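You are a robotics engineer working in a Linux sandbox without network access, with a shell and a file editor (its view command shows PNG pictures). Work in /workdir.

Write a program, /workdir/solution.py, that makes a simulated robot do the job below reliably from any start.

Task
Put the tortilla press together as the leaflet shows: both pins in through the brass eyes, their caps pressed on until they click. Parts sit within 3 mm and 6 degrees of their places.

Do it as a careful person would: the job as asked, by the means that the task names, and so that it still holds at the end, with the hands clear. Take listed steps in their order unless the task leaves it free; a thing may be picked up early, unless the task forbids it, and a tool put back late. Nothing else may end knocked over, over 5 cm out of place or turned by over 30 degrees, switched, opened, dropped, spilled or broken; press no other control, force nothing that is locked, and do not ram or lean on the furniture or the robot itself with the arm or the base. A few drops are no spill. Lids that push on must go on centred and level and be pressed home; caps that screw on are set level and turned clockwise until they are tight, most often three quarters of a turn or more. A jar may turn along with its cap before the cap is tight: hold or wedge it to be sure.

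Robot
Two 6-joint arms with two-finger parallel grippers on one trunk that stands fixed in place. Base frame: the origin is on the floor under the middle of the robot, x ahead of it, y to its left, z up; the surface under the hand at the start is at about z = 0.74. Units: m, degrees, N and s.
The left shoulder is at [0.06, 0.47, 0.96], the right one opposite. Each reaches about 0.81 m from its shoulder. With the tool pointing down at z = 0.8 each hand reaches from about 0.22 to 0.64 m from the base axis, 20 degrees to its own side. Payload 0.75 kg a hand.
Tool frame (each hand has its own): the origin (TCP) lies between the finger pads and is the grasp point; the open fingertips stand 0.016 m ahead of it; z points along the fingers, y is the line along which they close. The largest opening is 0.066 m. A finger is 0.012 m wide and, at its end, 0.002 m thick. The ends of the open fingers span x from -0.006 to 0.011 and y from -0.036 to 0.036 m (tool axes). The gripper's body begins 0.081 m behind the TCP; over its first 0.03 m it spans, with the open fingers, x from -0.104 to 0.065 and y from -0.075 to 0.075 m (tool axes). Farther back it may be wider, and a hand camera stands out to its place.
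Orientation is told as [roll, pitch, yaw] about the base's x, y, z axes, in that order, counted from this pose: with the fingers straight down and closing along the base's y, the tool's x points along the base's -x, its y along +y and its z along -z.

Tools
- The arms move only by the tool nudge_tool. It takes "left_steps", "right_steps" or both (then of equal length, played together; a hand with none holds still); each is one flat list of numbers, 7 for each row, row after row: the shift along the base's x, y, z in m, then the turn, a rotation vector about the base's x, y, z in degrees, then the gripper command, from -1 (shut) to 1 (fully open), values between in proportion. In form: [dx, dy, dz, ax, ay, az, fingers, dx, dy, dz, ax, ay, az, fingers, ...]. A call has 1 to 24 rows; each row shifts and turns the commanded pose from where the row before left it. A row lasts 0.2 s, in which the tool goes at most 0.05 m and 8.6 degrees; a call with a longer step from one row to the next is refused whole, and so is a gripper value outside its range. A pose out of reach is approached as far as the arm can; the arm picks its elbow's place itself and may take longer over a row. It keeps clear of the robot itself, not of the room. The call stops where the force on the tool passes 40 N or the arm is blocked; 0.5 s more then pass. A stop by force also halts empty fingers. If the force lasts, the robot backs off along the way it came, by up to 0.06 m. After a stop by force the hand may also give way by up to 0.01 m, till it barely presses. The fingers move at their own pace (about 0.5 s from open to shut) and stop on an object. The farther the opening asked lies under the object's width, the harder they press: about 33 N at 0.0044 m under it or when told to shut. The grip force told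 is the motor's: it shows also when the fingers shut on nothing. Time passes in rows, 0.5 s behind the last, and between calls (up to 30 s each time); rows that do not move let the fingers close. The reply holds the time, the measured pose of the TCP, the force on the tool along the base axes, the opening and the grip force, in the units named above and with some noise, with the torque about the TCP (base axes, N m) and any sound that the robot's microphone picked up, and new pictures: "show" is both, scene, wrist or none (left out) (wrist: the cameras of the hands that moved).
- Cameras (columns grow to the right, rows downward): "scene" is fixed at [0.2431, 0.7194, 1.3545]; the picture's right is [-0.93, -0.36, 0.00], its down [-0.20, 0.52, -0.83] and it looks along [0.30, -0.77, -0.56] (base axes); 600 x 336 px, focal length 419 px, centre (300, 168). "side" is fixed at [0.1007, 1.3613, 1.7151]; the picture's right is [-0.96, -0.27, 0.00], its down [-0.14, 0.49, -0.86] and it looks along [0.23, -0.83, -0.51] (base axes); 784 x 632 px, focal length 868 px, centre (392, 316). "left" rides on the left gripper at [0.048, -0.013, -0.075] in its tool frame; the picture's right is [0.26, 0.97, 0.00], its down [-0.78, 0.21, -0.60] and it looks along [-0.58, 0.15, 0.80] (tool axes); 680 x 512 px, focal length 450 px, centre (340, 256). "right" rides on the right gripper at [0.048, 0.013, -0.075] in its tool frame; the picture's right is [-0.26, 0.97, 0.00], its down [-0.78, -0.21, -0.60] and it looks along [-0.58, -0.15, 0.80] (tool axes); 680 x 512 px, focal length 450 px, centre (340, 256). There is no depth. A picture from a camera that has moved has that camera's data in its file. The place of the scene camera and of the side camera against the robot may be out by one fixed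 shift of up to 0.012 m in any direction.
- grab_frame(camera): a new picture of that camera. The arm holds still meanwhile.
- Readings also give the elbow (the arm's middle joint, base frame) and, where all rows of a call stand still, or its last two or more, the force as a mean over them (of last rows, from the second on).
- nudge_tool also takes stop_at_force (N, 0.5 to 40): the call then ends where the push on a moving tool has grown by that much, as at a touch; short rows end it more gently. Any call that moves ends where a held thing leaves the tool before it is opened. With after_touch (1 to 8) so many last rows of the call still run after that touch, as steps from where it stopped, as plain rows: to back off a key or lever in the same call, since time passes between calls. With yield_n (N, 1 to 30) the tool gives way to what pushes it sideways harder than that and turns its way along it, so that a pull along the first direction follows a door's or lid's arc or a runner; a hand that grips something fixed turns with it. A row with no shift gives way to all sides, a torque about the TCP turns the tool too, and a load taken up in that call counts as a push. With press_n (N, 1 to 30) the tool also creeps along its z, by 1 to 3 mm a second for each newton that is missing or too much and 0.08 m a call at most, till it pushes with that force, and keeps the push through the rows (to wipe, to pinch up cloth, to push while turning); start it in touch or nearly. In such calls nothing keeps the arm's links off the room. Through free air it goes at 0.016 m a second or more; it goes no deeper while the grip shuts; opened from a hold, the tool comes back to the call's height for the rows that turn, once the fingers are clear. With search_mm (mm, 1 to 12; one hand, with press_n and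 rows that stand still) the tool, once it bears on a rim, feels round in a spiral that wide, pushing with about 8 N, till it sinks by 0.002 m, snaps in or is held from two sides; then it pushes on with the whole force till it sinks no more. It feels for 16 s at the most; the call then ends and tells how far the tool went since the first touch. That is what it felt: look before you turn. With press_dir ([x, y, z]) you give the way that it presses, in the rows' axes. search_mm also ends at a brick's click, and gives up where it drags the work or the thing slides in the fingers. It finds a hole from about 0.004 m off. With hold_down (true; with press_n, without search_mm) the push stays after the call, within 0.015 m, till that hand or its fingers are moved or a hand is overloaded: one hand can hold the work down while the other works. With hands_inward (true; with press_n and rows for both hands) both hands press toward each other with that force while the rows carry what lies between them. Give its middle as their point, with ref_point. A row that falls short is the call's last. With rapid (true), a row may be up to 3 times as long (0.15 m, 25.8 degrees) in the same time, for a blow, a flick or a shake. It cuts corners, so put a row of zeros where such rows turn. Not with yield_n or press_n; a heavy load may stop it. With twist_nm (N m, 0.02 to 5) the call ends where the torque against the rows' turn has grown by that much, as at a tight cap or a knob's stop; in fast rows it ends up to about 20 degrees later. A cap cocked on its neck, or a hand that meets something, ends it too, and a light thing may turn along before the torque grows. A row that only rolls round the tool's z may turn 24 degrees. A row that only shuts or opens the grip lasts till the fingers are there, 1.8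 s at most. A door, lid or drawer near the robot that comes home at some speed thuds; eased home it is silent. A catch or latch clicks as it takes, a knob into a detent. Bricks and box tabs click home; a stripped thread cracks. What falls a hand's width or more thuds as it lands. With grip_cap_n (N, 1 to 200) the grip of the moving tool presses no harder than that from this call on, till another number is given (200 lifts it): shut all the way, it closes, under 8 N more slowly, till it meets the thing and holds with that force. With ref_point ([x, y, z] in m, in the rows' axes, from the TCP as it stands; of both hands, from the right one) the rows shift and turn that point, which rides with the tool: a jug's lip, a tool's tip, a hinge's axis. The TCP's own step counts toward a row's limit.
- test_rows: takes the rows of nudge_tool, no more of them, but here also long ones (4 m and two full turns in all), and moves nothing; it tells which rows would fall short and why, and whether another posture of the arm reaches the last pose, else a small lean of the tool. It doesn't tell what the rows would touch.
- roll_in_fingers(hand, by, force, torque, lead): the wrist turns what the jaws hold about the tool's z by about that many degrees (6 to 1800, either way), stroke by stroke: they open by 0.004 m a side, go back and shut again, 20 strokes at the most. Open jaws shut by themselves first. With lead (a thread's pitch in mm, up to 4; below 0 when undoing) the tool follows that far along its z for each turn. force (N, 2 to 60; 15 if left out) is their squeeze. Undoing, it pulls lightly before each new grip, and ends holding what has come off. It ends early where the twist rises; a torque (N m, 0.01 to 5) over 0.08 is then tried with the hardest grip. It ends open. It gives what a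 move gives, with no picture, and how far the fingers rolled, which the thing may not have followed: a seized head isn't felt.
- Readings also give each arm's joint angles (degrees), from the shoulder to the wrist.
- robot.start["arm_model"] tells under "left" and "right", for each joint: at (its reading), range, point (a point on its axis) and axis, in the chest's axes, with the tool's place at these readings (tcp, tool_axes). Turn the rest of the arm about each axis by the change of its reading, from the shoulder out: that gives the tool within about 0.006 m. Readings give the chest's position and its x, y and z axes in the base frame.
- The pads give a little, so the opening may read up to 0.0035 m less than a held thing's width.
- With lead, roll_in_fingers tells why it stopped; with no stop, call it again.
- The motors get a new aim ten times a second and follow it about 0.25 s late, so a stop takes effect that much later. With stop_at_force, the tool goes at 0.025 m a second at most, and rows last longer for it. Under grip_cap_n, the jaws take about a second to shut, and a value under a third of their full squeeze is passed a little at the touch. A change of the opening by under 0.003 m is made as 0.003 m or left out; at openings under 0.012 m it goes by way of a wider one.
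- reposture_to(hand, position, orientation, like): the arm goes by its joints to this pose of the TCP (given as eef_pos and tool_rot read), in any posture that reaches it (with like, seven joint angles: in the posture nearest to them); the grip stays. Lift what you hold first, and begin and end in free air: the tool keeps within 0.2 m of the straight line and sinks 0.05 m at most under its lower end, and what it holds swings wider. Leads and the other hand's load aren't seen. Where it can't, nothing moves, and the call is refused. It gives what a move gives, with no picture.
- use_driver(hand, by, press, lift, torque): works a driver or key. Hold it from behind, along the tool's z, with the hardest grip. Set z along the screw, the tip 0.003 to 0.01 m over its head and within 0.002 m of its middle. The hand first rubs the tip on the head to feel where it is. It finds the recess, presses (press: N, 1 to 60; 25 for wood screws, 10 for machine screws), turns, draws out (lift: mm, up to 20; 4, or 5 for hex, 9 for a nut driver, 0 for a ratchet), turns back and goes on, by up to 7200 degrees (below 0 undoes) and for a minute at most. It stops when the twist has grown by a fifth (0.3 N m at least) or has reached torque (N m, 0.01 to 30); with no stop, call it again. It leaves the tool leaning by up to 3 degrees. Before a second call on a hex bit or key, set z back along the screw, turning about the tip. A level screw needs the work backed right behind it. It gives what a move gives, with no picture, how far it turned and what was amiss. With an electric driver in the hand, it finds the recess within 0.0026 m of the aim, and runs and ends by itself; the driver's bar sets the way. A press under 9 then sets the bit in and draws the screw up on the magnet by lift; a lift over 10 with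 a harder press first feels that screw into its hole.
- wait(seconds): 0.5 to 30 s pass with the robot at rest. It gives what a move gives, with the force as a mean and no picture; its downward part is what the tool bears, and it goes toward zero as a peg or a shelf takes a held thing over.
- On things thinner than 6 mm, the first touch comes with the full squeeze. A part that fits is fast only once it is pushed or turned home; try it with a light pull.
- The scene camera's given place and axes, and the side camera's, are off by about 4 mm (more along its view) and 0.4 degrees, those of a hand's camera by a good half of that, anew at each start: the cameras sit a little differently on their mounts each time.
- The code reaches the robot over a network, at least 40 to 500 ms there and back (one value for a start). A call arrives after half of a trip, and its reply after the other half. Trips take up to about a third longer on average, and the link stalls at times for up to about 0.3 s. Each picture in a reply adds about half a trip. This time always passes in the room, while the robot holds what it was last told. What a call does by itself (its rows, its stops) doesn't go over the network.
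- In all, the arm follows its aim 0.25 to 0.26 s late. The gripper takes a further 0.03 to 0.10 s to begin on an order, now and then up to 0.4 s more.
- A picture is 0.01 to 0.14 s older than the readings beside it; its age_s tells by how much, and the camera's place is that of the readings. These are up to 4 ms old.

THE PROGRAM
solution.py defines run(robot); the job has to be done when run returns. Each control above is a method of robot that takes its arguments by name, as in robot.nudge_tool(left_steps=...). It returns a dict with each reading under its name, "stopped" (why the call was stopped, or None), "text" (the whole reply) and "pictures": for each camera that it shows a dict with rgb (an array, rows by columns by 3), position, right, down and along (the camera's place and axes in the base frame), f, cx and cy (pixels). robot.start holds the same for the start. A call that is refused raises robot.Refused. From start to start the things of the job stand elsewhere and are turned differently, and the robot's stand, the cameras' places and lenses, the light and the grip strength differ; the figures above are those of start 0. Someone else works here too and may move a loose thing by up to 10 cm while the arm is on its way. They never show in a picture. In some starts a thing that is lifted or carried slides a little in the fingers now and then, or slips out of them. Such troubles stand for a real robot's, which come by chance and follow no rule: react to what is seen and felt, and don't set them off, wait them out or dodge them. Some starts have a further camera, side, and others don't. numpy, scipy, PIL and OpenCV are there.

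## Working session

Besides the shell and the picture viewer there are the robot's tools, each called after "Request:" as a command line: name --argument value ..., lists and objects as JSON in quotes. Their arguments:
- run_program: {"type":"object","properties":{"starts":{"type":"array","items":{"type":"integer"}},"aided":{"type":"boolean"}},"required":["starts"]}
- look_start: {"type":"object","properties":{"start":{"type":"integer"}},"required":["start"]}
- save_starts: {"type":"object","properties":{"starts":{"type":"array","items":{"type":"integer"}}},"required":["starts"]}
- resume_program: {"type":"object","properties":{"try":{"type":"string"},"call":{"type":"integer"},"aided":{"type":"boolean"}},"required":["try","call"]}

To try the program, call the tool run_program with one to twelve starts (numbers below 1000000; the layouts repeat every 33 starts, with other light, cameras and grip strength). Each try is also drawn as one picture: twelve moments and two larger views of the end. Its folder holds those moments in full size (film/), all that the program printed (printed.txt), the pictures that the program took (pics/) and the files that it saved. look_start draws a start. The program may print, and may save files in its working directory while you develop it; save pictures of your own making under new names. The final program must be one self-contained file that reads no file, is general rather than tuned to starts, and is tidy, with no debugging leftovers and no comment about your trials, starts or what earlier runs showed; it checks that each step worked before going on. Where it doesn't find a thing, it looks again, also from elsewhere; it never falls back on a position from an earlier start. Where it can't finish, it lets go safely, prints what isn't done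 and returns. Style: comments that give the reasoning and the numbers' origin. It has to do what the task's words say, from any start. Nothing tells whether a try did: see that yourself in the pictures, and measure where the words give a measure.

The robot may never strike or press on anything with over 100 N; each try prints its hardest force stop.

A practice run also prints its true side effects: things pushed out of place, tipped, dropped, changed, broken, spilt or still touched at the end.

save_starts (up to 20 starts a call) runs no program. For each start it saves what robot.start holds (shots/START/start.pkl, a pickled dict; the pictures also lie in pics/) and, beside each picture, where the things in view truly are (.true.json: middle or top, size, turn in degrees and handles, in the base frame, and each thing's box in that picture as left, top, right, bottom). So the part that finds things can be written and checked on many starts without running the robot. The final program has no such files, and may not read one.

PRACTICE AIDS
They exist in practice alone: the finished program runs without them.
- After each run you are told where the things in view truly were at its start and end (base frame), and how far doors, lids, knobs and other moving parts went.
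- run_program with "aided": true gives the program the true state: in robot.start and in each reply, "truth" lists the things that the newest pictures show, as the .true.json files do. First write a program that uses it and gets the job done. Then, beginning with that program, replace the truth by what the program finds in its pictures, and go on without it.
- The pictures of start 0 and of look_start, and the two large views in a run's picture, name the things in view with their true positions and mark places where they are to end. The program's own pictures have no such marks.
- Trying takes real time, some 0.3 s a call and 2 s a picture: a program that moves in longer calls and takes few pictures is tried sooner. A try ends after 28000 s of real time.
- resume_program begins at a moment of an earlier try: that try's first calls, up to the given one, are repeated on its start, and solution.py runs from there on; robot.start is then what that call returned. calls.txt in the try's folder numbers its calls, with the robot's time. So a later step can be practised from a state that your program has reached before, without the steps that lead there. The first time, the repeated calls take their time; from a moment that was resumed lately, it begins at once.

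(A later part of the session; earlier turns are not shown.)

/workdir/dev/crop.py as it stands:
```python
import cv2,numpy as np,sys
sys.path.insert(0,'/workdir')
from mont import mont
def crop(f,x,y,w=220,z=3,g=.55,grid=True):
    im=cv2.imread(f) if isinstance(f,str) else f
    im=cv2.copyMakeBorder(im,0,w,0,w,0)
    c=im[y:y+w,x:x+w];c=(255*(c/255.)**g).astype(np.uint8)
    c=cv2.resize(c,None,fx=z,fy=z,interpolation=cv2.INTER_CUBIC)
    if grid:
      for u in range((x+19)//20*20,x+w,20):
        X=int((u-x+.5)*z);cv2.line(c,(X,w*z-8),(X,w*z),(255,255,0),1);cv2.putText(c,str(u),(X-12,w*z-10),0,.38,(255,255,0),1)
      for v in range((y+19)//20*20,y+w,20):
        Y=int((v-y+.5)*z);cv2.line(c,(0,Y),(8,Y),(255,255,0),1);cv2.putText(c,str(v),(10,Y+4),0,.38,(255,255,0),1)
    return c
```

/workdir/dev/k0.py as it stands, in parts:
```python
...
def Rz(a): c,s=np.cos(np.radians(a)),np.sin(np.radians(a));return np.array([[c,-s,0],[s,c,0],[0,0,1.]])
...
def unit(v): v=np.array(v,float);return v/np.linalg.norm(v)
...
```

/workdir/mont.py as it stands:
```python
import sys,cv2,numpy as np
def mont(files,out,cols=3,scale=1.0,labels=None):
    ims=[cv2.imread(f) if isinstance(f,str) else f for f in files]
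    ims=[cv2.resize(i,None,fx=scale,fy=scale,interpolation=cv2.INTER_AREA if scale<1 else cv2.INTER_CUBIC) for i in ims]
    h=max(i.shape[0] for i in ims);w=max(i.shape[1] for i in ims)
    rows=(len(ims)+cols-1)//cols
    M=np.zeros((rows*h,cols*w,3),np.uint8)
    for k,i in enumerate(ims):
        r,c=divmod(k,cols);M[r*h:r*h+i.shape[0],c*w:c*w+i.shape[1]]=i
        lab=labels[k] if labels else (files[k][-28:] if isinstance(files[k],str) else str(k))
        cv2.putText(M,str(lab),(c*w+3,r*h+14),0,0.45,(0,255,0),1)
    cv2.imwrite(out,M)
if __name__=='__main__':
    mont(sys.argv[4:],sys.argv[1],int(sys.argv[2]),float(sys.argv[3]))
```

View /workdir/tmp/m1.png

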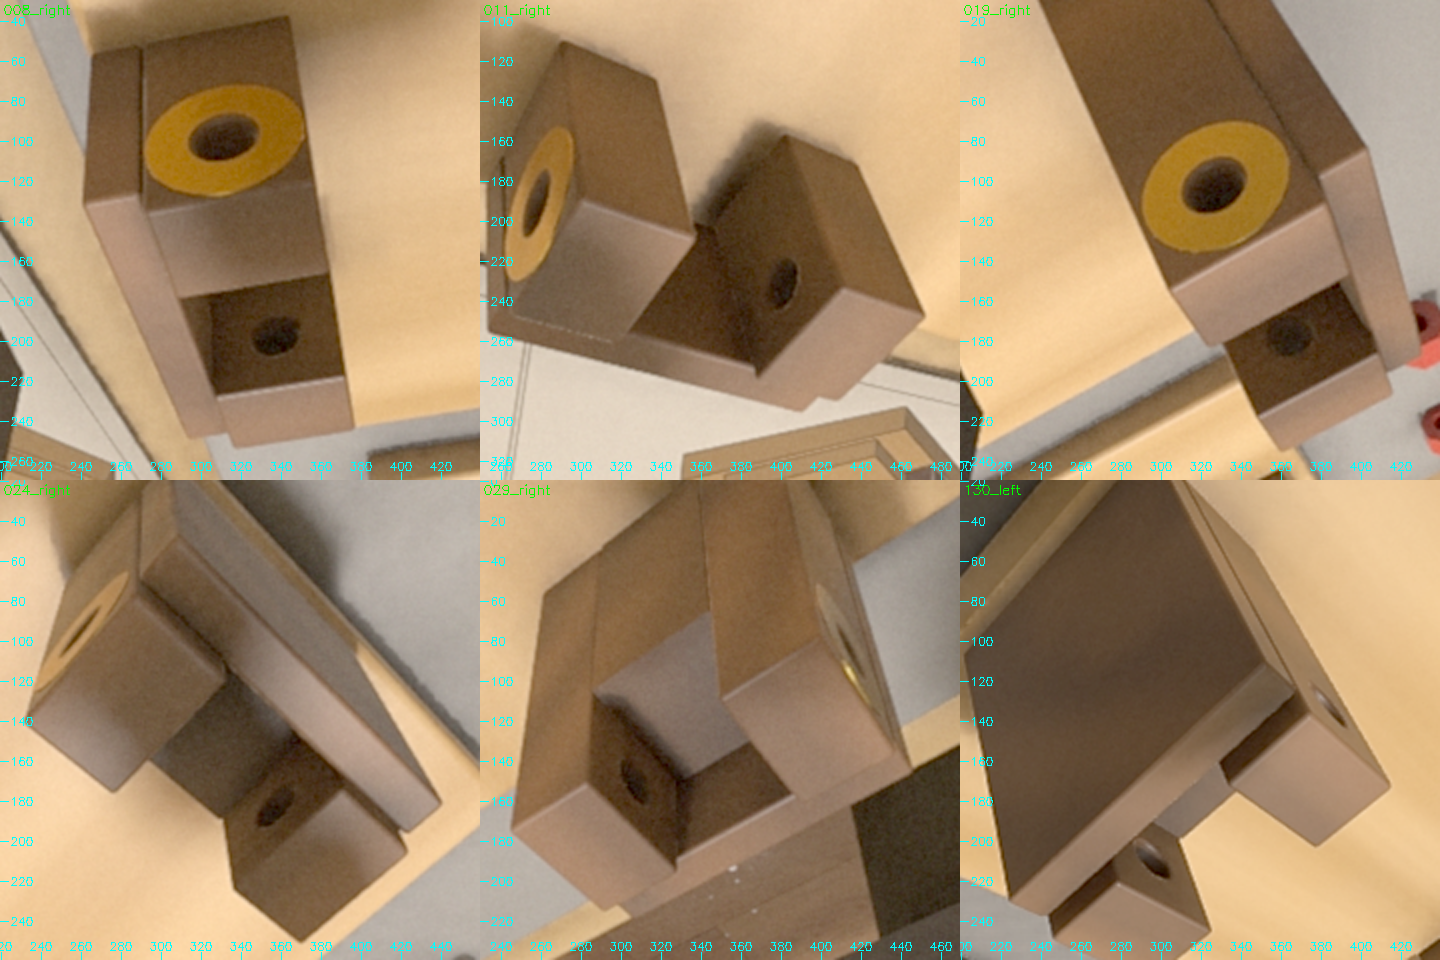

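```bash
cd /workdir; cat > dev/geo0.py <<'E'
import numpy as np, cv2, json
from scipy.spatial.transform import Rotation as Rot
from k0 import Rx,Ry,Rz,unit,rpy,torpy
def pose(R=np.eye(3),p=(0,0,0)):
    T=np.eye(4);T[:3,:3]=R;T[:3,3]=p;return T
def inv(T): return pose(T[:3,:3].T,-T[:3,:3].T@T[:3,3])
def app(T,P): return np.asarray(P)@T[:3,:3].T+T[:3,3]
def load(f):
    j=json.load(open(f[:-4]+'.json'));j['rgb']=cv2.imread(f)[:,:,::-1].copy()
    u,_,v=np.linalg.svd(np.array([j['right'],j['down'],j['along']]).T);j['T']=pose(u@v,np.array(j['position'])*1000);return j
class Solid:
    def __init__(s,a,b,smooth=False,n=10,flat=False):
        a=np.array(a,float);b=np.array(b,float);c=(a.mean(0)+b.mean(0))/2
        a2=np.roll(a,-1,0);b2=np.roll(b,-1,0)
        N=np.cross(a2-a,b-a);N/=np.linalg.norm(N,axis=1)[:,None];N*=np.sign(((a-c)*N).sum(1))[:,None]
        ax=unit(np.cross(a[1]-a[0],a[2]-a[0]));ax*=np.sign(ax@(b[0]-a[0]))
        s.N=np.vstack([N,-ax,ax]);s.d=np.r_[(N*a).sum(1),-ax@a[0],ax@b[0]];s.flat=flat
        k=len(a);A=np.tile(ax,(k,1));out=[]
        m=1 if smooth else n if k<=4 else 3
        for p,q,n1,n2,sm,mm in ([(b,b2,A,A,0,m)] if flat else [(a,a2,N,-A,0,m),(b,b2,N,A,0,m),(a,b,N,np.roll(N,1,0),smooth,n)]):
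            for t in (np.arange(mm)+1)/(mm+1):
                out.append(np.c_[p+(q-p)*t,(q-p)/np.linalg.norm(q-p,axis=1)[:,None],n1,n2,np.full(k,sm)])
        s.E=np.vstack(out)
def box(x0,x1,y0,y1,z0,z1,n=10):
    r=[(x0,y0),(x1,y0),(x1,y1),(x0,y1)];return Solid([(*p,z0) for p in r],[(*p,z1) for p in r],n=n)
def cyl(ax,c,r,t0,t1,r1=None,k=32,flat=False,n=10):
    a=(np.arange(k)+.5)*2*np.pi/k
    def ring(r,t):
        r=r/np.cos(np.pi/k) if k<=8 else r/np.sqrt(np.cos(np.pi/k))
        return np.insert(np.c_[c[0]+r*np.cos(a),c[1]+r*np.sin(a)],ax,t,1)
    return Solid(ring(r,t0),ring(r if r1 is None else r1,t1),k>8,flat=flat,n=n)
def disc(ax,c,r,t,sg): return cyl(ax,c,r,t-sg*.01,t,flat=True)
def hidden(solids,eye,P,eps=.15):
    H=np.zeros(len(P),bool);D=eye-P;L=np.linalg.norm(D,axis=1);D=D/L[:,None]
    for s in solids:
        if s.flat: continue
        num=s.d-eps*.3-P@s.N.T;den=D@s.N.T
        with np.errstate(all='ignore'): t=num/den
        lo=np.where(den<0,t,-1e9).max(1);hi=np.where(den>0,t,1e9).min(1)
        H|=(np.maximum(lo,0)<np.minimum(hi,L))
    return H
def proj(c,P): return np.c_[c['cx']-.5+c['f']*P[:,0]/P[:,2],c['cy']-.5+c['f']*P[:,1]/P[:,2]]
def visible(solids,T,c,mask=None):
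    E=np.vstack([s.E for s in solids]);eye=inv(T)[:3,3];V=eye-E[:,:3]
    f1=(V*E[:,6:9]).sum(1)>0;f2=(V*E[:,9:12]).sum(1)>0
    ok=np.where(E[:,12]>0,f1^f2,f1|f2)
    P=app(T,E[:,:3]);uv=proj(c,P);h,w=c['rgb'].shape[:2]
    ok&=(P[:,2]>10)&(uv[:,0]>3)&(uv[:,0]<w-4)&(uv[:,1]>3)&(uv[:,1]<h-4)
    i=np.nonzero(ok)[0];i=i[~hidden(solids,eye,E[i,:3])]
    if mask is not None: i=i[~mask[uv[i,1].astype(int),uv[i,0].astype(int)]]
    t=proj(c,app(T,E[i,:3]+.1*E[i,3:6]))-uv[i];t/=np.linalg.norm(t,axis=1)[:,None]
    return i,uv[i],np.c_[-t[:,1],t[:,0]]
def search(c,uv,n,rng):
    if 'F' not in c: c['F']=cv2.GaussianBlur(c['rgb'].astype(np.float32),(0,0),.7)
    s=np.arange(-rng-1.5,rng+1.6,.5);t=np.c_[n[:,1],-n[:,0]];pr=0
    for k in (-2,-1,0,1,2):
        g=(uv[:,None]+s[None,:,None]*n[:,None]+k*t[:,None]).astype(np.float32)
        pr=pr+cv2.remap(c['F'],g[...,0],g[...,1],cv2.INTER_LINEAR,borderMode=cv2.BORDER_REPLICATE)/5
    G=np.linalg.norm(pr[:,2:]-pr[:,:-2],axis=2);s=s[1:-1]
    rel=G/(pr[:,1:-1].mean(2)+25)
    pk=(G[:,1:-1]>=G[:,:-2])&(G[:,1:-1]>G[:,2:])&(rel[:,1:-1]>.035)
    sc=np.where(pk,np.minimum(rel[:,1:-1],.15)*np.exp(-.5*(s[1:-1]/rng*1.5)**2),0);j=sc.argmax(1)+1;r=np.arange(len(j))
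    a,b,d=G[r,j-1],G[r,j],G[r,j+1]
    return s[j]+.5*np.clip(.5*(a-d)/np.minimum(a-2*b+d,-1e-6),-1,1),sc.max(1)>0
def draw(c,solids,T,mask=None,z=1,g=.6):
    im=(255*(c['rgb'][:,:,::-1]/255.)**g).astype(np.uint8);im=cv2.resize(im,None,fx=z,fy=z,interpolation=cv2.INTER_CUBIC)
    i,uv,n=visible(solids,T,c,mask)
    for p in uv: cv2.circle(im,tuple((((p+.5)*z-.5)*8).round().astype(int)),8,(0,255,0),-1,cv2.LINE_AA,3)
    return im
def delta(T,x,c=(0,0,0)):
    R=Rot.from_rotvec(x[3:6],degrees=True).as_matrix();return T@pose(R,x[:3]+c-R@c)
def fmask(h):
    im=cv2.imread('/workdir/runs/005_start61/pics/069_right.png');m=(im[:,:,2]<110).astype(np.uint8)
    m=cv2.dilate(m,np.ones((13,13) if h=='right' else (45,45),np.uint8))>0
    return m if h=='right' else m[:,::-1]
def bundle(make,par,free,views,rngs=(8,6,4,3,2,2),sig=5.,ff=False):
    par=dict(par);p0=dict(par)
    for rng in rngs:
        S=make(par);E=np.vstack([s.E for s in S])[:,:3]
        dE=[np.vstack([s.E for s in make({**par,k:par[k]+.01})])[:,:3] for k in free]
        nf=len(free)+1;J=[];r=[]
        for vi,v in enumerate(views):
            c=v['c'];i,uv,n=visible(S,v['T'],c,v.get('mask'));d,ok=search(c,uv,n,rng);i,uv,n,d=i[ok],uv[ok],n[ok],d[ok]
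            v['ctr']=E[i].mean(0);j=np.zeros((len(i),nf+6*len(views)))
            for k in range(len(free)): j[:,k]=((proj(c,app(v['T'],dE[k][i]))-uv)*n).sum(1)/.01
            j[:,nf-1]=((uv-[c['cx'],c['cy']])*n).sum(1)/c['f']*ff
            for k in range(6): j[:,nf+6*vi+k]=((proj(c,app(delta(v['T'],np.eye(6)[k]*.01,v['ctr']),E[i]))-uv)*n).sum(1)/.01
            J.append(j);r.append(d);v['st']=(len(ok),ok.sum(),round(float(np.median(abs(d))),2))
        J=np.vstack(J);r=np.concatenate(r);x=np.zeros(J.shape[1])
        for it in range(8):
            w=1/(1+((r-J@x)/(rng/6))**2);H=J.T@(J*w[:,None])+np.eye(len(x))/sig**2;x=np.linalg.solve(H,J.T@(w*r))
        for k,n_ in enumerate(free): par[n_]+=x[k]
        for vi,v in enumerate(views): v['T']=delta(v['T'],x[nf+6*vi:nf+6*vi+6],v['ctr']);v['c']['f']+=x[nf-1]
    sd=np.sqrt(np.diag(np.linalg.inv(H)))*.4
    if free: print(' '.join(f'{k}={par[k]:.2f}({sd[i]:.2f})' for i,k in enumerate(free)),'f',views[0]['c']['f'])
    return par
def coarse(S,T,c,mask,R=60,angs=range(-8,9,2),scs=(.88,.94,1,1.06,1.12)):
    F=np.log(cv2.GaussianBlur(c['rgb'].astype(np.float32),(0,0),1.5)+20)
    gx=cv2.Sobel(F,-1,1,0)/8;gy=cv2.Sobel(F,-1,0,1)/8;M=[]
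    for k in range(8):
        a=k*np.pi/8;g=np.linalg.norm(gx*np.cos(a)+gy*np.sin(a),axis=2)-1.5*np.linalg.norm(-gx*np.sin(a)+gy*np.cos(a),axis=2)
        g=np.clip(g/.06,0,1).astype(np.float32)
        if mask is not None:g[mask]=.2
        M.append(cv2.copyMakeBorder(cv2.GaussianBlur(cv2.dilate(g,np.ones((3,3))),(0,0),2),200,200,200,200,0,value=.2))
    M=np.array(M);i,uv,n=visible(S,T,c,None);m=uv.mean(0);o=np.mgrid[-R:R+1:3,-R:R+1:3].reshape(2,-1).T;best=[]
    P=np.vstack([s.E for s in S])[i,:3]
    for a in angs:
      for sc in scs:
        q=(uv-m)@Rz(a)[:2,:2].T*sc+m;k=np.round((np.arctan2(n[:,1],n[:,0])+np.radians(a))/np.pi*8).astype(int)%8
        qi=q.round().astype(int)+200
        s=M[k[None],qi[None,:,1]+o[:,1:2],qi[None,:,0]+o[:,0:1]].mean(1);j=s.argmax();best.append((s[j],q+o[j]))
    s,q=max(best,key=lambda b:b[0]);return pnp(T,c,P,q)
def pnp(T,c,P,q):
    from scipy.optimize import least_squares
    P=np.array(P,float);ct=P.mean(0)
    x=least_squares(lambda x:np.r_[(proj(c,app(delta(T,x,ct),P))-q).ravel(),x[:3]/30,x[3:]/3],np.zeros(6)).x
    return delta(T,x,ct)
E
cat > dev/cal_base.py <<'E'
import sys,pickle;sys.path[:0]=['/workdir','/workdir/dev']
from geo0 import *
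from mont import mont
def make(p):
    g=type('P',(),p);S=[box(-90,90,-125,125,0,g.t,30)]
    for y,w,h,z,w0,w1,hw in ((g.yl,g.wl,g.hl,g.zl,g.l0,g.l1,g.hlw),(g.yt,g.wt,g.ht,g.zt,g.t0,g.t1,g.htw)):
        S+=[box(g.xi,g.xo,y-w,y+w,g.t,h,8),box(-g.xo,-g.xi,y-w,y+w,g.t,h,8),box(-g.xw,g.xw,w0,w1,g.t,hw,8),
            disc(0,(y,z),g.re,g.xe,1),disc(0,(y,z),g.rh,g.xe,1),disc(0,(y,z),g.r2,-g.xi,1),disc(0,(y,z),g.r3,-g.xo,-1),disc(0,(y,z),g.r4,g.xi,-1)]
    S.append(box(-g.xi,g.xi,g.yt-g.wt,g.ys,g.t,g.hs,6))
    return S
par=dict(t=18,yl=100,wl=12.5,hl=59,zl=45,l0=113.5,l1=121.5,hlw=59,yt=-100,wt=12.5,ht=107,zt=93,t0=-121.5,t1=-113.5,htw=107,xi=13.5,xo=32,xw=30,re=12.5,xe=32.3,rh=5.5,r2=5,r3=4.5,r4=4.5,ys=-87.5,hs=80)
D='runs/005_start61/pics/'
if __name__=='__main__':
  W=pose(Rz(-90),(427,7,752));views=[]
  for n in '005_right 008_right 011_right 014_right 019_right 024_right 029_right 043_right 116_left 121_left 125_left 130_left'.split():
    c=load(D+n+'.png');v=dict(c=c,n=n,T=inv(c['T'])@W,mask=fmask(n[4:]));v['T']=coarse(make(par),v['T'],c,v['mask']);bundle(make,par,[],[v],(10,8,6));views.append(v)
  pickle.dump(views,open('tmp/bv.pkl','wb'))
  mont([draw(v['c'],make(par),v['T'],v['mask']) for v in views],'tmp/m1.png',4,.7,[v['n'] for v in views])
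E
time python3 dev/cal_base.py
```

```text
real	0m18.286s
user	0m17.009s
sys	0m1.191s
```

View /workdir/tmp/m1.png

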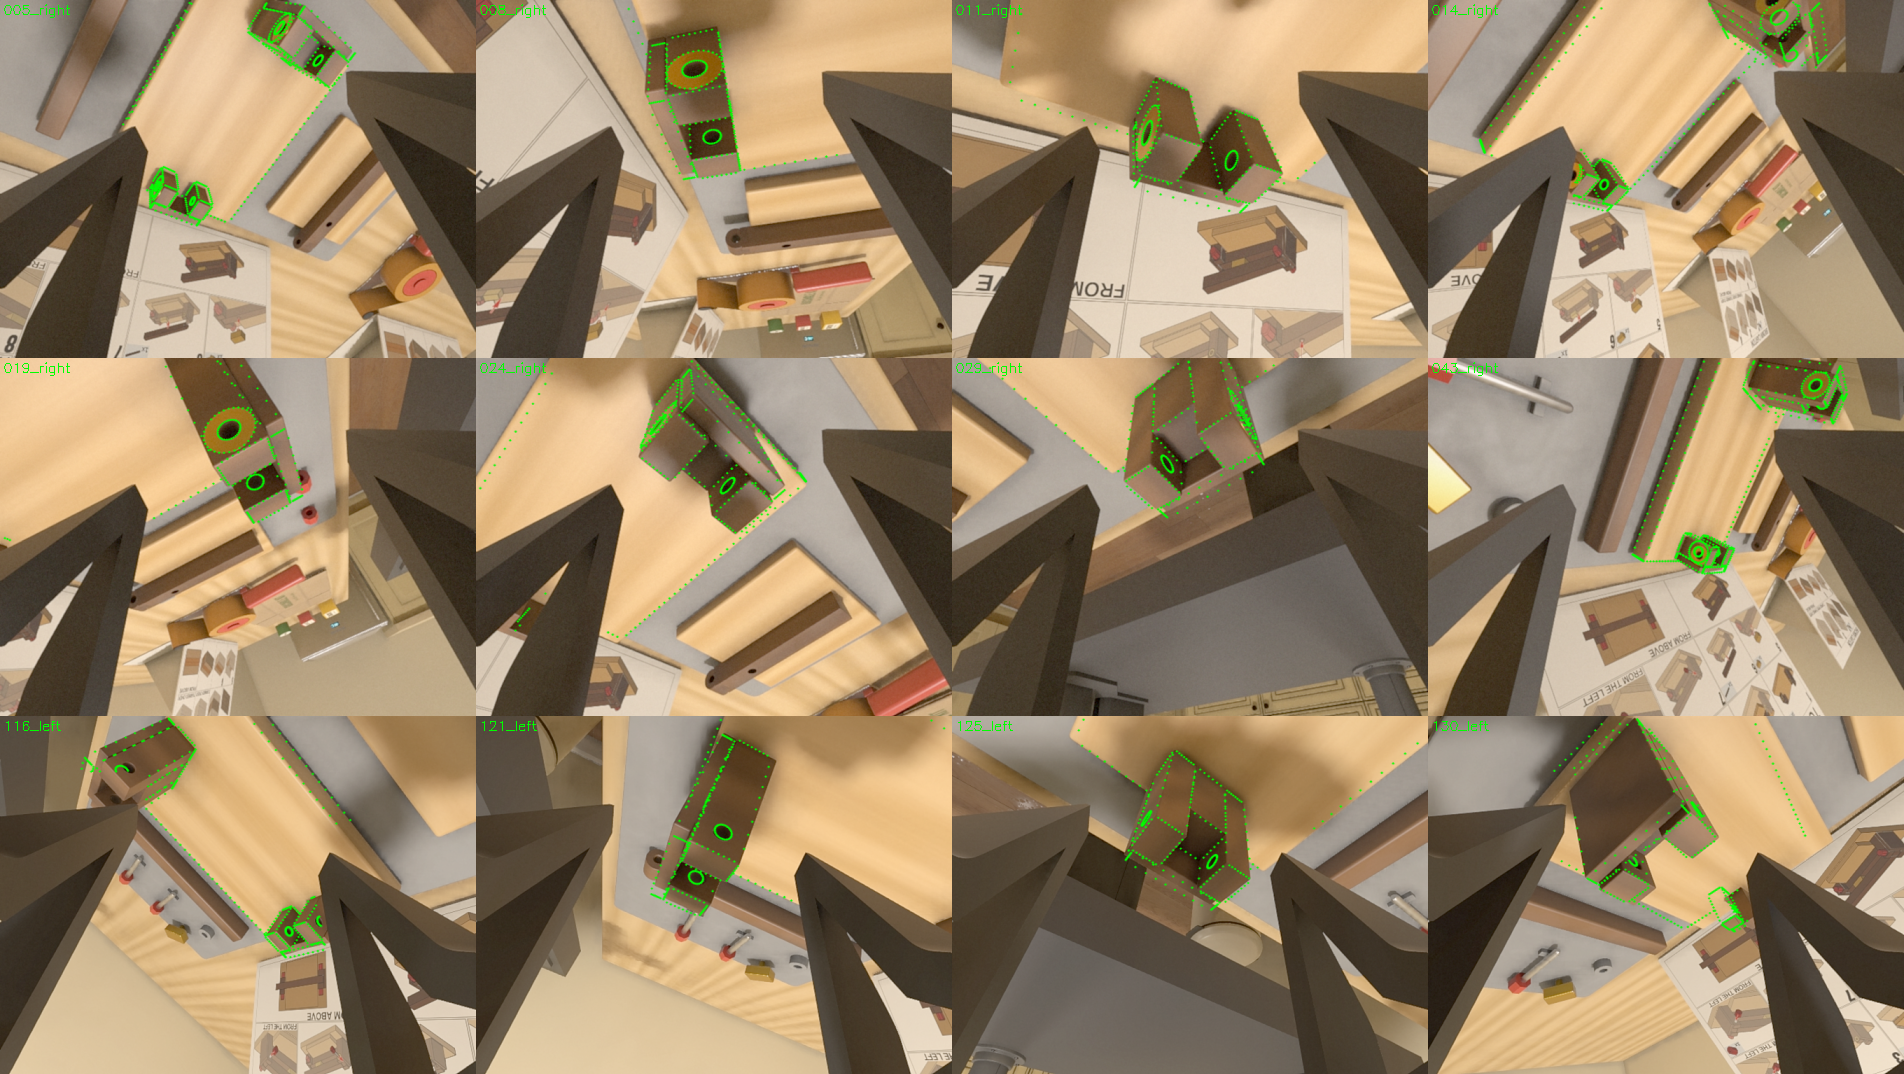

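```bash
cd /workdir; cat > tmp/a.py <<'E'
import sys,pickle;sys.path[:0]=['/workdir','/workdir/dev']
from cal_base import *
W=pose(Rz(-90),(427,7,752))
views=pickle.load(open('tmp/bv.pkl','rb'))
par.update(yl=100,l0=113.5,l1=119.5,yt=-100,t0=-119.5,t1=-113.5,t=20,wl=12,wt=12,re=12,ys=-88)
free=[k for k in par if k not in('ht',)]
for rep in range(3):
    par=bundle(make,par,free,views,(10,8,8,6,6,4,4,3,3),sig=1.5)
    for v in views:
        v2=dict(v);v2['T']=coarse(make(par),inv(v['c']['T'])@W,v['c'],v['mask']);bundle(make,par,[],[v2],(14,10,8,6,6,4,4,3,3))
        if v2['st'][1]/v2['st'][0]>v['st'][1]/v['st'][0]: v.update(v2)
par=bundle(make,par,free,views,(4,3,3,2,2,2,2))
for v in views:
    C=W@inv(v['T']);print(v['n'],v['st'],(C[:3,3]-v['c']['T'][:3,3]).round(1),Rot.from_matrix(C[:3,:3]@v['c']['T'][:3,:3].T).as_rotvec(degrees=True).round(1))
pickle.dump((views,par),open('tmp/bv2.pkl','wb'))
mont([draw(v['c'],make(par),v['T'],v['mask']) for v in views],'tmp/m1.png',4,.7,[v['n'] for v in views])
E
python3 tmp/a.py
```

```text
t=24.96(0.05) yl=104.08(0.05) wl=11.86(0.02) hl=64.44(0.06) zl=52.71(0.06) l0=116.03(0.06) l1=124.83(0.06) hlw=60.51(0.06) yt=-100.37(0.05) wt=12.74(0.01) zt=94.27(0.03) t0=-122.33(0.05) t1=-114.28(0.05) htw=101.92(0.03) xi=13.15(0.01) xo=30.82(0.02) xw=30.80(0.02) re=11.59(0.02) xe=31.48(0.02) rh=4.97(0.02) r2=4.37(0.02) r3=4.52(0.02) r4=4.79(0.03) ys=-87.25(0.05) hs=81.26(0.07) f 449.9
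t=24.88(0.04) yl=104.30(0.04) wl=11.86(0.02) hl=64.67(0.05) zl=52.90(0.06) l0=116.32(0.06) l1=125.04(0.05) hlw=60.70(0.06) yt=-100.75(0.04) wt=12.80(0.01) zt=94.26(0.03) t0=-122.73(0.04) t1=-114.57(0.05) htw=101.94(0.03) xi=13.17(0.01) xo=30.85(0.02) xw=30.81(0.02) re=11.62(0.02) xe=31.48(0.02) rh=4.97(0.02) r2=4.38(0.02) r3=4.53(0.02) r4=4.74(0.03) ys=-87.60(0.05) hs=81.16(0.06) f 449.9
t=24.89(0.04) yl=104.30(0.04) wl=11.87(0.02) hl=64.68(0.05) zl=52.90(0.06) l0=116.32(0.06) l1=125.04(0.05) hlw=60.70(0.06) yt=-100.76(0.04) wt=12.79(0.01) zt=94.26(0.03) t0=-122.75(0.04) t1=-114.58(0.05) htw=101.94(0.03) xi=13.17(0.01) xo=30.85(0.02) xw=30.81(0.02) re=11.62(0.02) xe=31.48(0.02) rh=4.97(0.02) r2=4.38(0.02) r3=4.53(0.02) r4=4.75(0.03) ys=-87.61(0.05) hs=81.15(0.06) f 449.9
t=24.96(0.05) yl=104.59(0.04) wl=11.86(0.02) hl=64.70(0.06) zl=52.95(0.06) l0=116.51(0.07) l1=125.27(0.06) hlw=60.71(0.07) yt=-100.22(0.05) wt=12.78(0.01) zt=94.28(0.03) t0=-122.16(0.05) t1=-114.00(0.05) htw=101.96(0.03) xi=13.16(0.01) xo=30.85(0.02) xw=30.81(0.02) re=11.59(0.02) xe=31.52(0.02) rh=4.97(0.02) r2=4.37(0.02) r3=4.53(0.03) r4=4.73(0.03) ys=-87.11(0.05) hs=81.11(0.06) f 449.9
005_right (662, np.int64(646), 0.26) [ 7.4 -7.1  4.1] [ 3.4  3.  -0.5]
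008_right (293, np.int64(292), 0.22) [ 7.6 -5.1  0.8] [ 3.9  2.7 -1.2]
011_right (309, np.int64(297), 0.28) [ 8.8 -6.6  2.7] [ 3.3  2.8 -1.4]
014_right (429, np.int64(413), 0.25) [ 7.4 -5.   4.2] [ 4.2  1.7 -2.6]
019_right (227, np.int64(224), 0.21) [ 5.8 -1.4  3.6] [ 3.   2.4 -3.2]
024_right (390, np.int64(388), 0.29) [ 5.5 -3.7  2.9] [ 2.4  3.3 -1.7]
029_right (306, np.int64(305), 0.27) [ 2.8 -4.6  0.9] [ 3.1  3.4 -1.4]
043_right (620, np.int64(592), 0.29) [ 7.6 -5.2  4.1] [ 4.   0.4 -3.3]
116_left (374, np.int64(370), 0.24) [1.1 8.9 2.7] [2.3 1.3 0.6]
121_left (230, np.int64(228), 0.24) [-0.4  9.2  2.7] [2.2 0.6 0.8]
125_left (295, np.int64(290), 0.4) [7.6 2.2 5.9] [ 2.4 -0.6  1.3]
130_left (319, np.int64(318), 0.22) [-3.2  4.9  4.7] [ 0.3 -1.4  1.3]
```

View /workdir/tmp/m1.png

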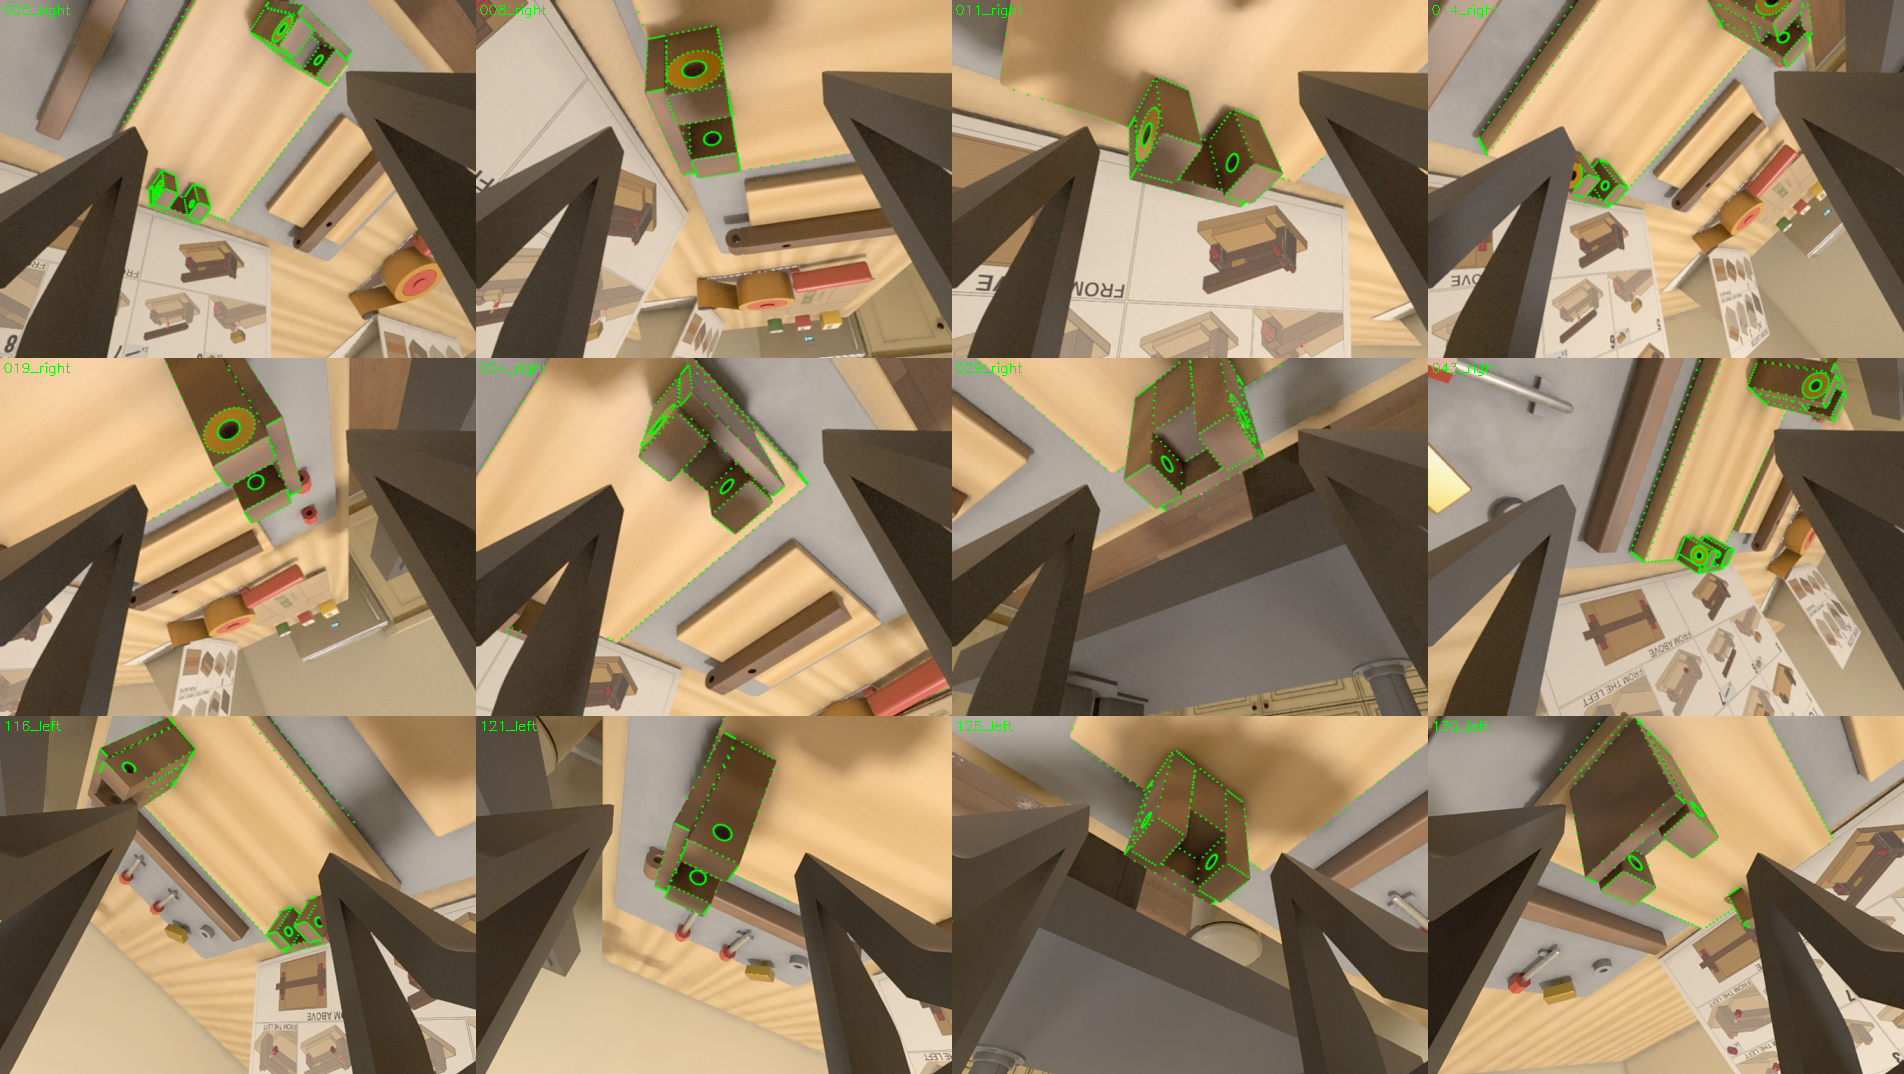

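```bash
cd /workdir; cat > dev/cal_parts.py <<'E'
import sys,pickle;sys.path[:0]=['/workdir','/workdir/dev']
from geo0 import *
from mont import mont
D='runs/005_start61/pics/'
def plate(p):
    g=type('P',(),p)
    return [box(-85,85,g.p0,g.p1,0,g.t,30),box(-g.w,g.w,g.r0,0,g.t,40,25),cyl(0,(0,g.z),g.r,-g.w,g.w),disc(0,(0,g.z),g.rh,g.w,1),disc(0,(0,g.z),g.rh2,-g.w,-1),disc(2,(0,g.yb),g.rb,40,1)]
def lever(p):
    g=type('P',(),p)
    return [box(-g.w,g.w,0,250,g.z0,g.z1,30),cyl(0,(0,0),g.r,-g.w,g.w),disc(0,(0,0),g.rh,g.w,1),disc(0,(0,0),g.rh,-g.w,-1)]
def block(p):
    g=type('P',(),p)
    return [box(-g.w,g.w,-20,20,-g.h,0),cyl(2,(0,0),g.r,-28,-g.h)]
def pin(p):
    g=type('P',(),p)
    return [cyl(0,(0,0),10,0,g.h,k=8),cyl(0,(0,0),g.r,g.h,g.l,n=30),cyl(0,(0,0),g.r,g.l,94,g.r1,n=3)]
def cap(p):
    g=type('P',(),p)
    return [cyl(0,(0,0),10,0,g.h,k=8),disc(0,(0,0),g.r,g.h,1)]
J=[(plate,dict(p0=-188,p1=-20,t=16,w=12,r0=-180,z=28,r=12,rh=5,rh2=4.5,yb=-45,rb=5.5),pose(Rz(-90),(447+88,232,752)),'082_left 087_left 092_left 097_left 024_right 008_right 005_right'),
(lever,dict(w=12,z0=-13,z1=9,r=13,rh=5),pose(Rz(-90),(405-118.5,-143,765)),'034_right 038_right 043_right 121_left'),
(block,dict(w=12,h=16,r=5),pose(Rz(-42),(484,-289,780)),'058_right 063_right'),
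(pin,dict(h=20,r=4,l=90,r1=2.5),pose(Rz(90),(427,-255-47,762)),'048_right'),
(cap,dict(h=20,r=4.5),pose(Rz(-90),(282,287,762)),'101_left 106_left 111_left')]
ims=[];labs=[]
for make,par,W,ns in J:
    views=[]
    for n in ns.split():
        c=load(D+n+'.png');C=c['T'].copy();e=([3.4,2.5,-1.8],[7,-5,3]) if 'right' in n else ([2,0,1],[0,7,3])
        C[:3,:3]=Rot.from_rotvec(e[0],degrees=True).as_matrix()@C[:3,:3];C[:3,3]+=e[1]
        v=dict(c=c,n=n,T=inv(C)@W,mask=fmask(n[4:]));v['T']=coarse(make(par),v['T'],c,v['mask'],45,range(-4,5,2),(.94,1,1.06));bundle(make,par,[],[v],(10,8,8,6,6,4),sig=1);views.append(v)
    par=bundle(make,par,list(par),views,(10,8,8,6,6,6,4,4,4,3,3,3,2,2),sig=1.5)
    for v in views:
        C=W@inv(v['T']);print('  ',v['n'],v['st'],(C[:3,3]-v['c']['T'][:3,3]).round(1),Rot.from_matrix(C[:3,:3]@v['c']['T'][:3,:3].T).as_rotvec(degrees=True).round(1))
        _,uv,_=visible(make(par),v['T'],v['c'],v['mask']);lo=np.maximum(uv.min(0)-25,0);sz=(uv.max(0)+25-lo).max();z=400/sz
        im=draw(v['c'],make(par),v['T'],v['mask'],z);ims.append(im[int(lo[1]*z):,int(lo[0]*z):][:400,:400]);labs.append(v['n'])
mont(ims,'tmp/m1.png',5,1,labs)
E
python3 dev/cal_parts.py
```

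```text
p0=-186.86(0.09) p1=-18.47(0.05) t=15.07(0.05) w=11.99(0.02) r0=-177.32(0.10) z=28.80(0.06) r=11.59(0.04) rh=3.99(0.06) rh2=4.40(0.03) yb=-41.98(0.09) rb=5.38(0.02) f 449.9
   082_left (463, np.int64(436), 0.24) [3.4 3.8 9.1] [1.8 0.6 1.6]
   087_left (317, np.int64(273), 0.13) [1.5 3.8 3.2] [2.4 2.3 0.4]
   092_left (241, np.int64(173), 0.27) [-1.1  7.1  7.3] [2.3 0.9 1.3]
   097_left (191, np.int64(172), 0.39) [5.3 1.1 5.8] [ 1.7 -1.1  1.8]
   024_right (570, np.int64(521), 0.39) [ 8.7 -2.8  3. ] [ 2.   3.7 -1.6]
   008_right (316, np.int64(268), 0.19) [ 3.7 -3.6  0.8] [ 3.6  2.3 -1.5]
   005_right (370, np.int64(332), 0.26) [14.9 -5.5  1.7] [3.2 3.5 0. ]
w=11.72(0.04) z0=-13.28(0.12) z1=10.99(0.10) r=13.29(0.05) rh=4.33(0.03) f 449.9
   034_right (150, np.int64(127), 0.39) [-1.  -5.1  5.2] [ 2.5  0.9 -4.7]
   038_right (161, np.int64(144), 0.51) [-11.1   4.6   2.5] [-0.1 -2.5 -5.8]
   043_right (128, np.int64(128), 0.13) [ -0.4 -23.   21.9] [ 3.8  0.7 -2.9]
   121_left (178, np.int64(143), 0.21) [ 8.1 17.6 10.1] [ 2.6  1.4 -0.2]
w=11.68(0.04) h=14.98(0.07) r=3.47(0.15) f 449.9
   058_right (91, np.int64(90), 0.31) [ -0.3 -11.3  -1. ] [ 2.7 -1.  -2.7]
   063_right (90, np.int64(85), 0.29) [ 4.3 -9.5 -1. ] [ 6.3  2.1 -4.8]
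h=19.15(0.05) r=4.00(0.02) l=91.72(0.13) r1=2.63(0.17) f 449.9
   048_right (204, np.int64(200), 0.19) [ 6.3 -9.6 -1.9] [ 5.7  1.9 -2.8]
h=18.44(0.07) r=4.95(0.04) f 449.9
   101_left (86, np.int64(71), 0.13) [-1.4 -6.1  4.6] [6.1 0.1 2.2]
   106_left (73, np.int64(70), 0.14) [ 0.7 10.1 -0.1] [-0.3  1.8 -0.2]
   111_left (118, np.int64(114), 0.11) [-1.6  0.8  1.4] [ 0.9 -0.9  0.5]
```

View /workdir/tmp/m1.png

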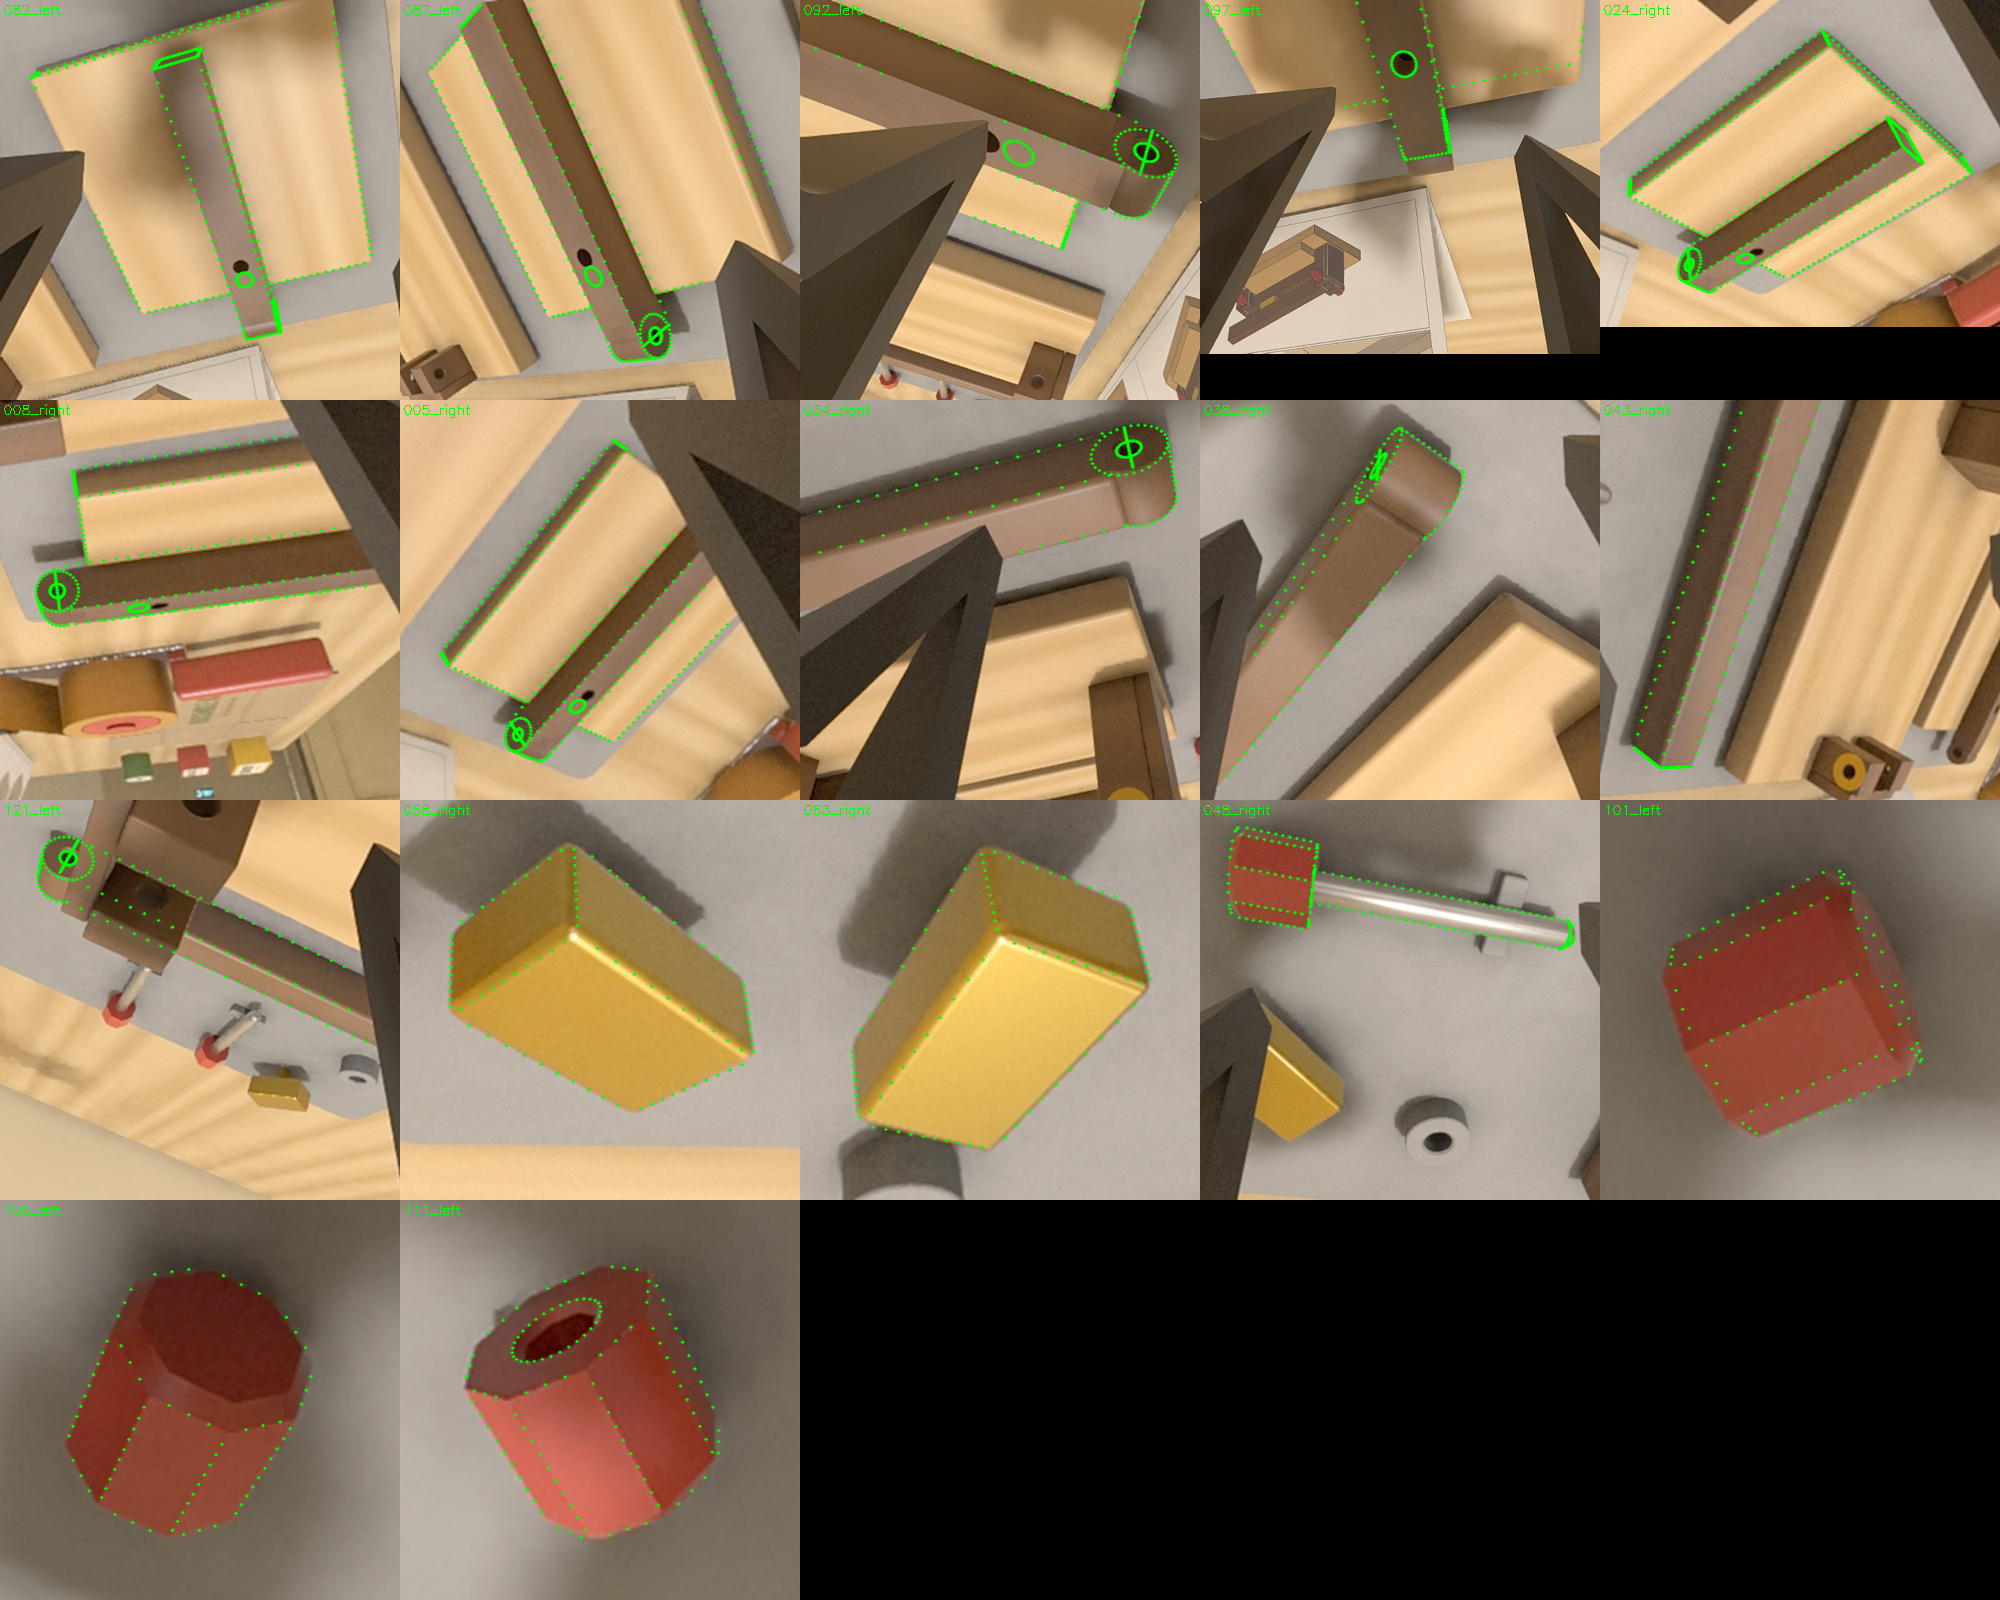

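```bash
cd /workdir; python3 - <<'E'
import sys;sys.path.insert(0,'dev')
from crop import *
D='runs/005_start61/pics/'
ims=[]
for n in ('069','073','076','078'):
    im=cv2.imread(D+n+'_right.png');im=(255*np.clip(im/160.,0,1)**.5).astype(np.uint8)
    im=cv2.resize(im,None,fx=1.25,fy=1.25)
    for u in range(0,680,50):
        for v in range(0,512,50): cv2.drawMarker(im,(int(u*1.25),int(v*1.25)),(255,255,0),0,5)
        cv2.putText(im,str(u),(int(u*1.25)-10,30),0,.4,(255,0,0))
    for v in range(0,512,50): cv2.putText(im,str(v),(2,int(v*1.25)),0,.4,(255,0,0))
    ims.append(im)
mont(ims,'tmp/m1.png',2,1)
E
```

```text
(no output)
```

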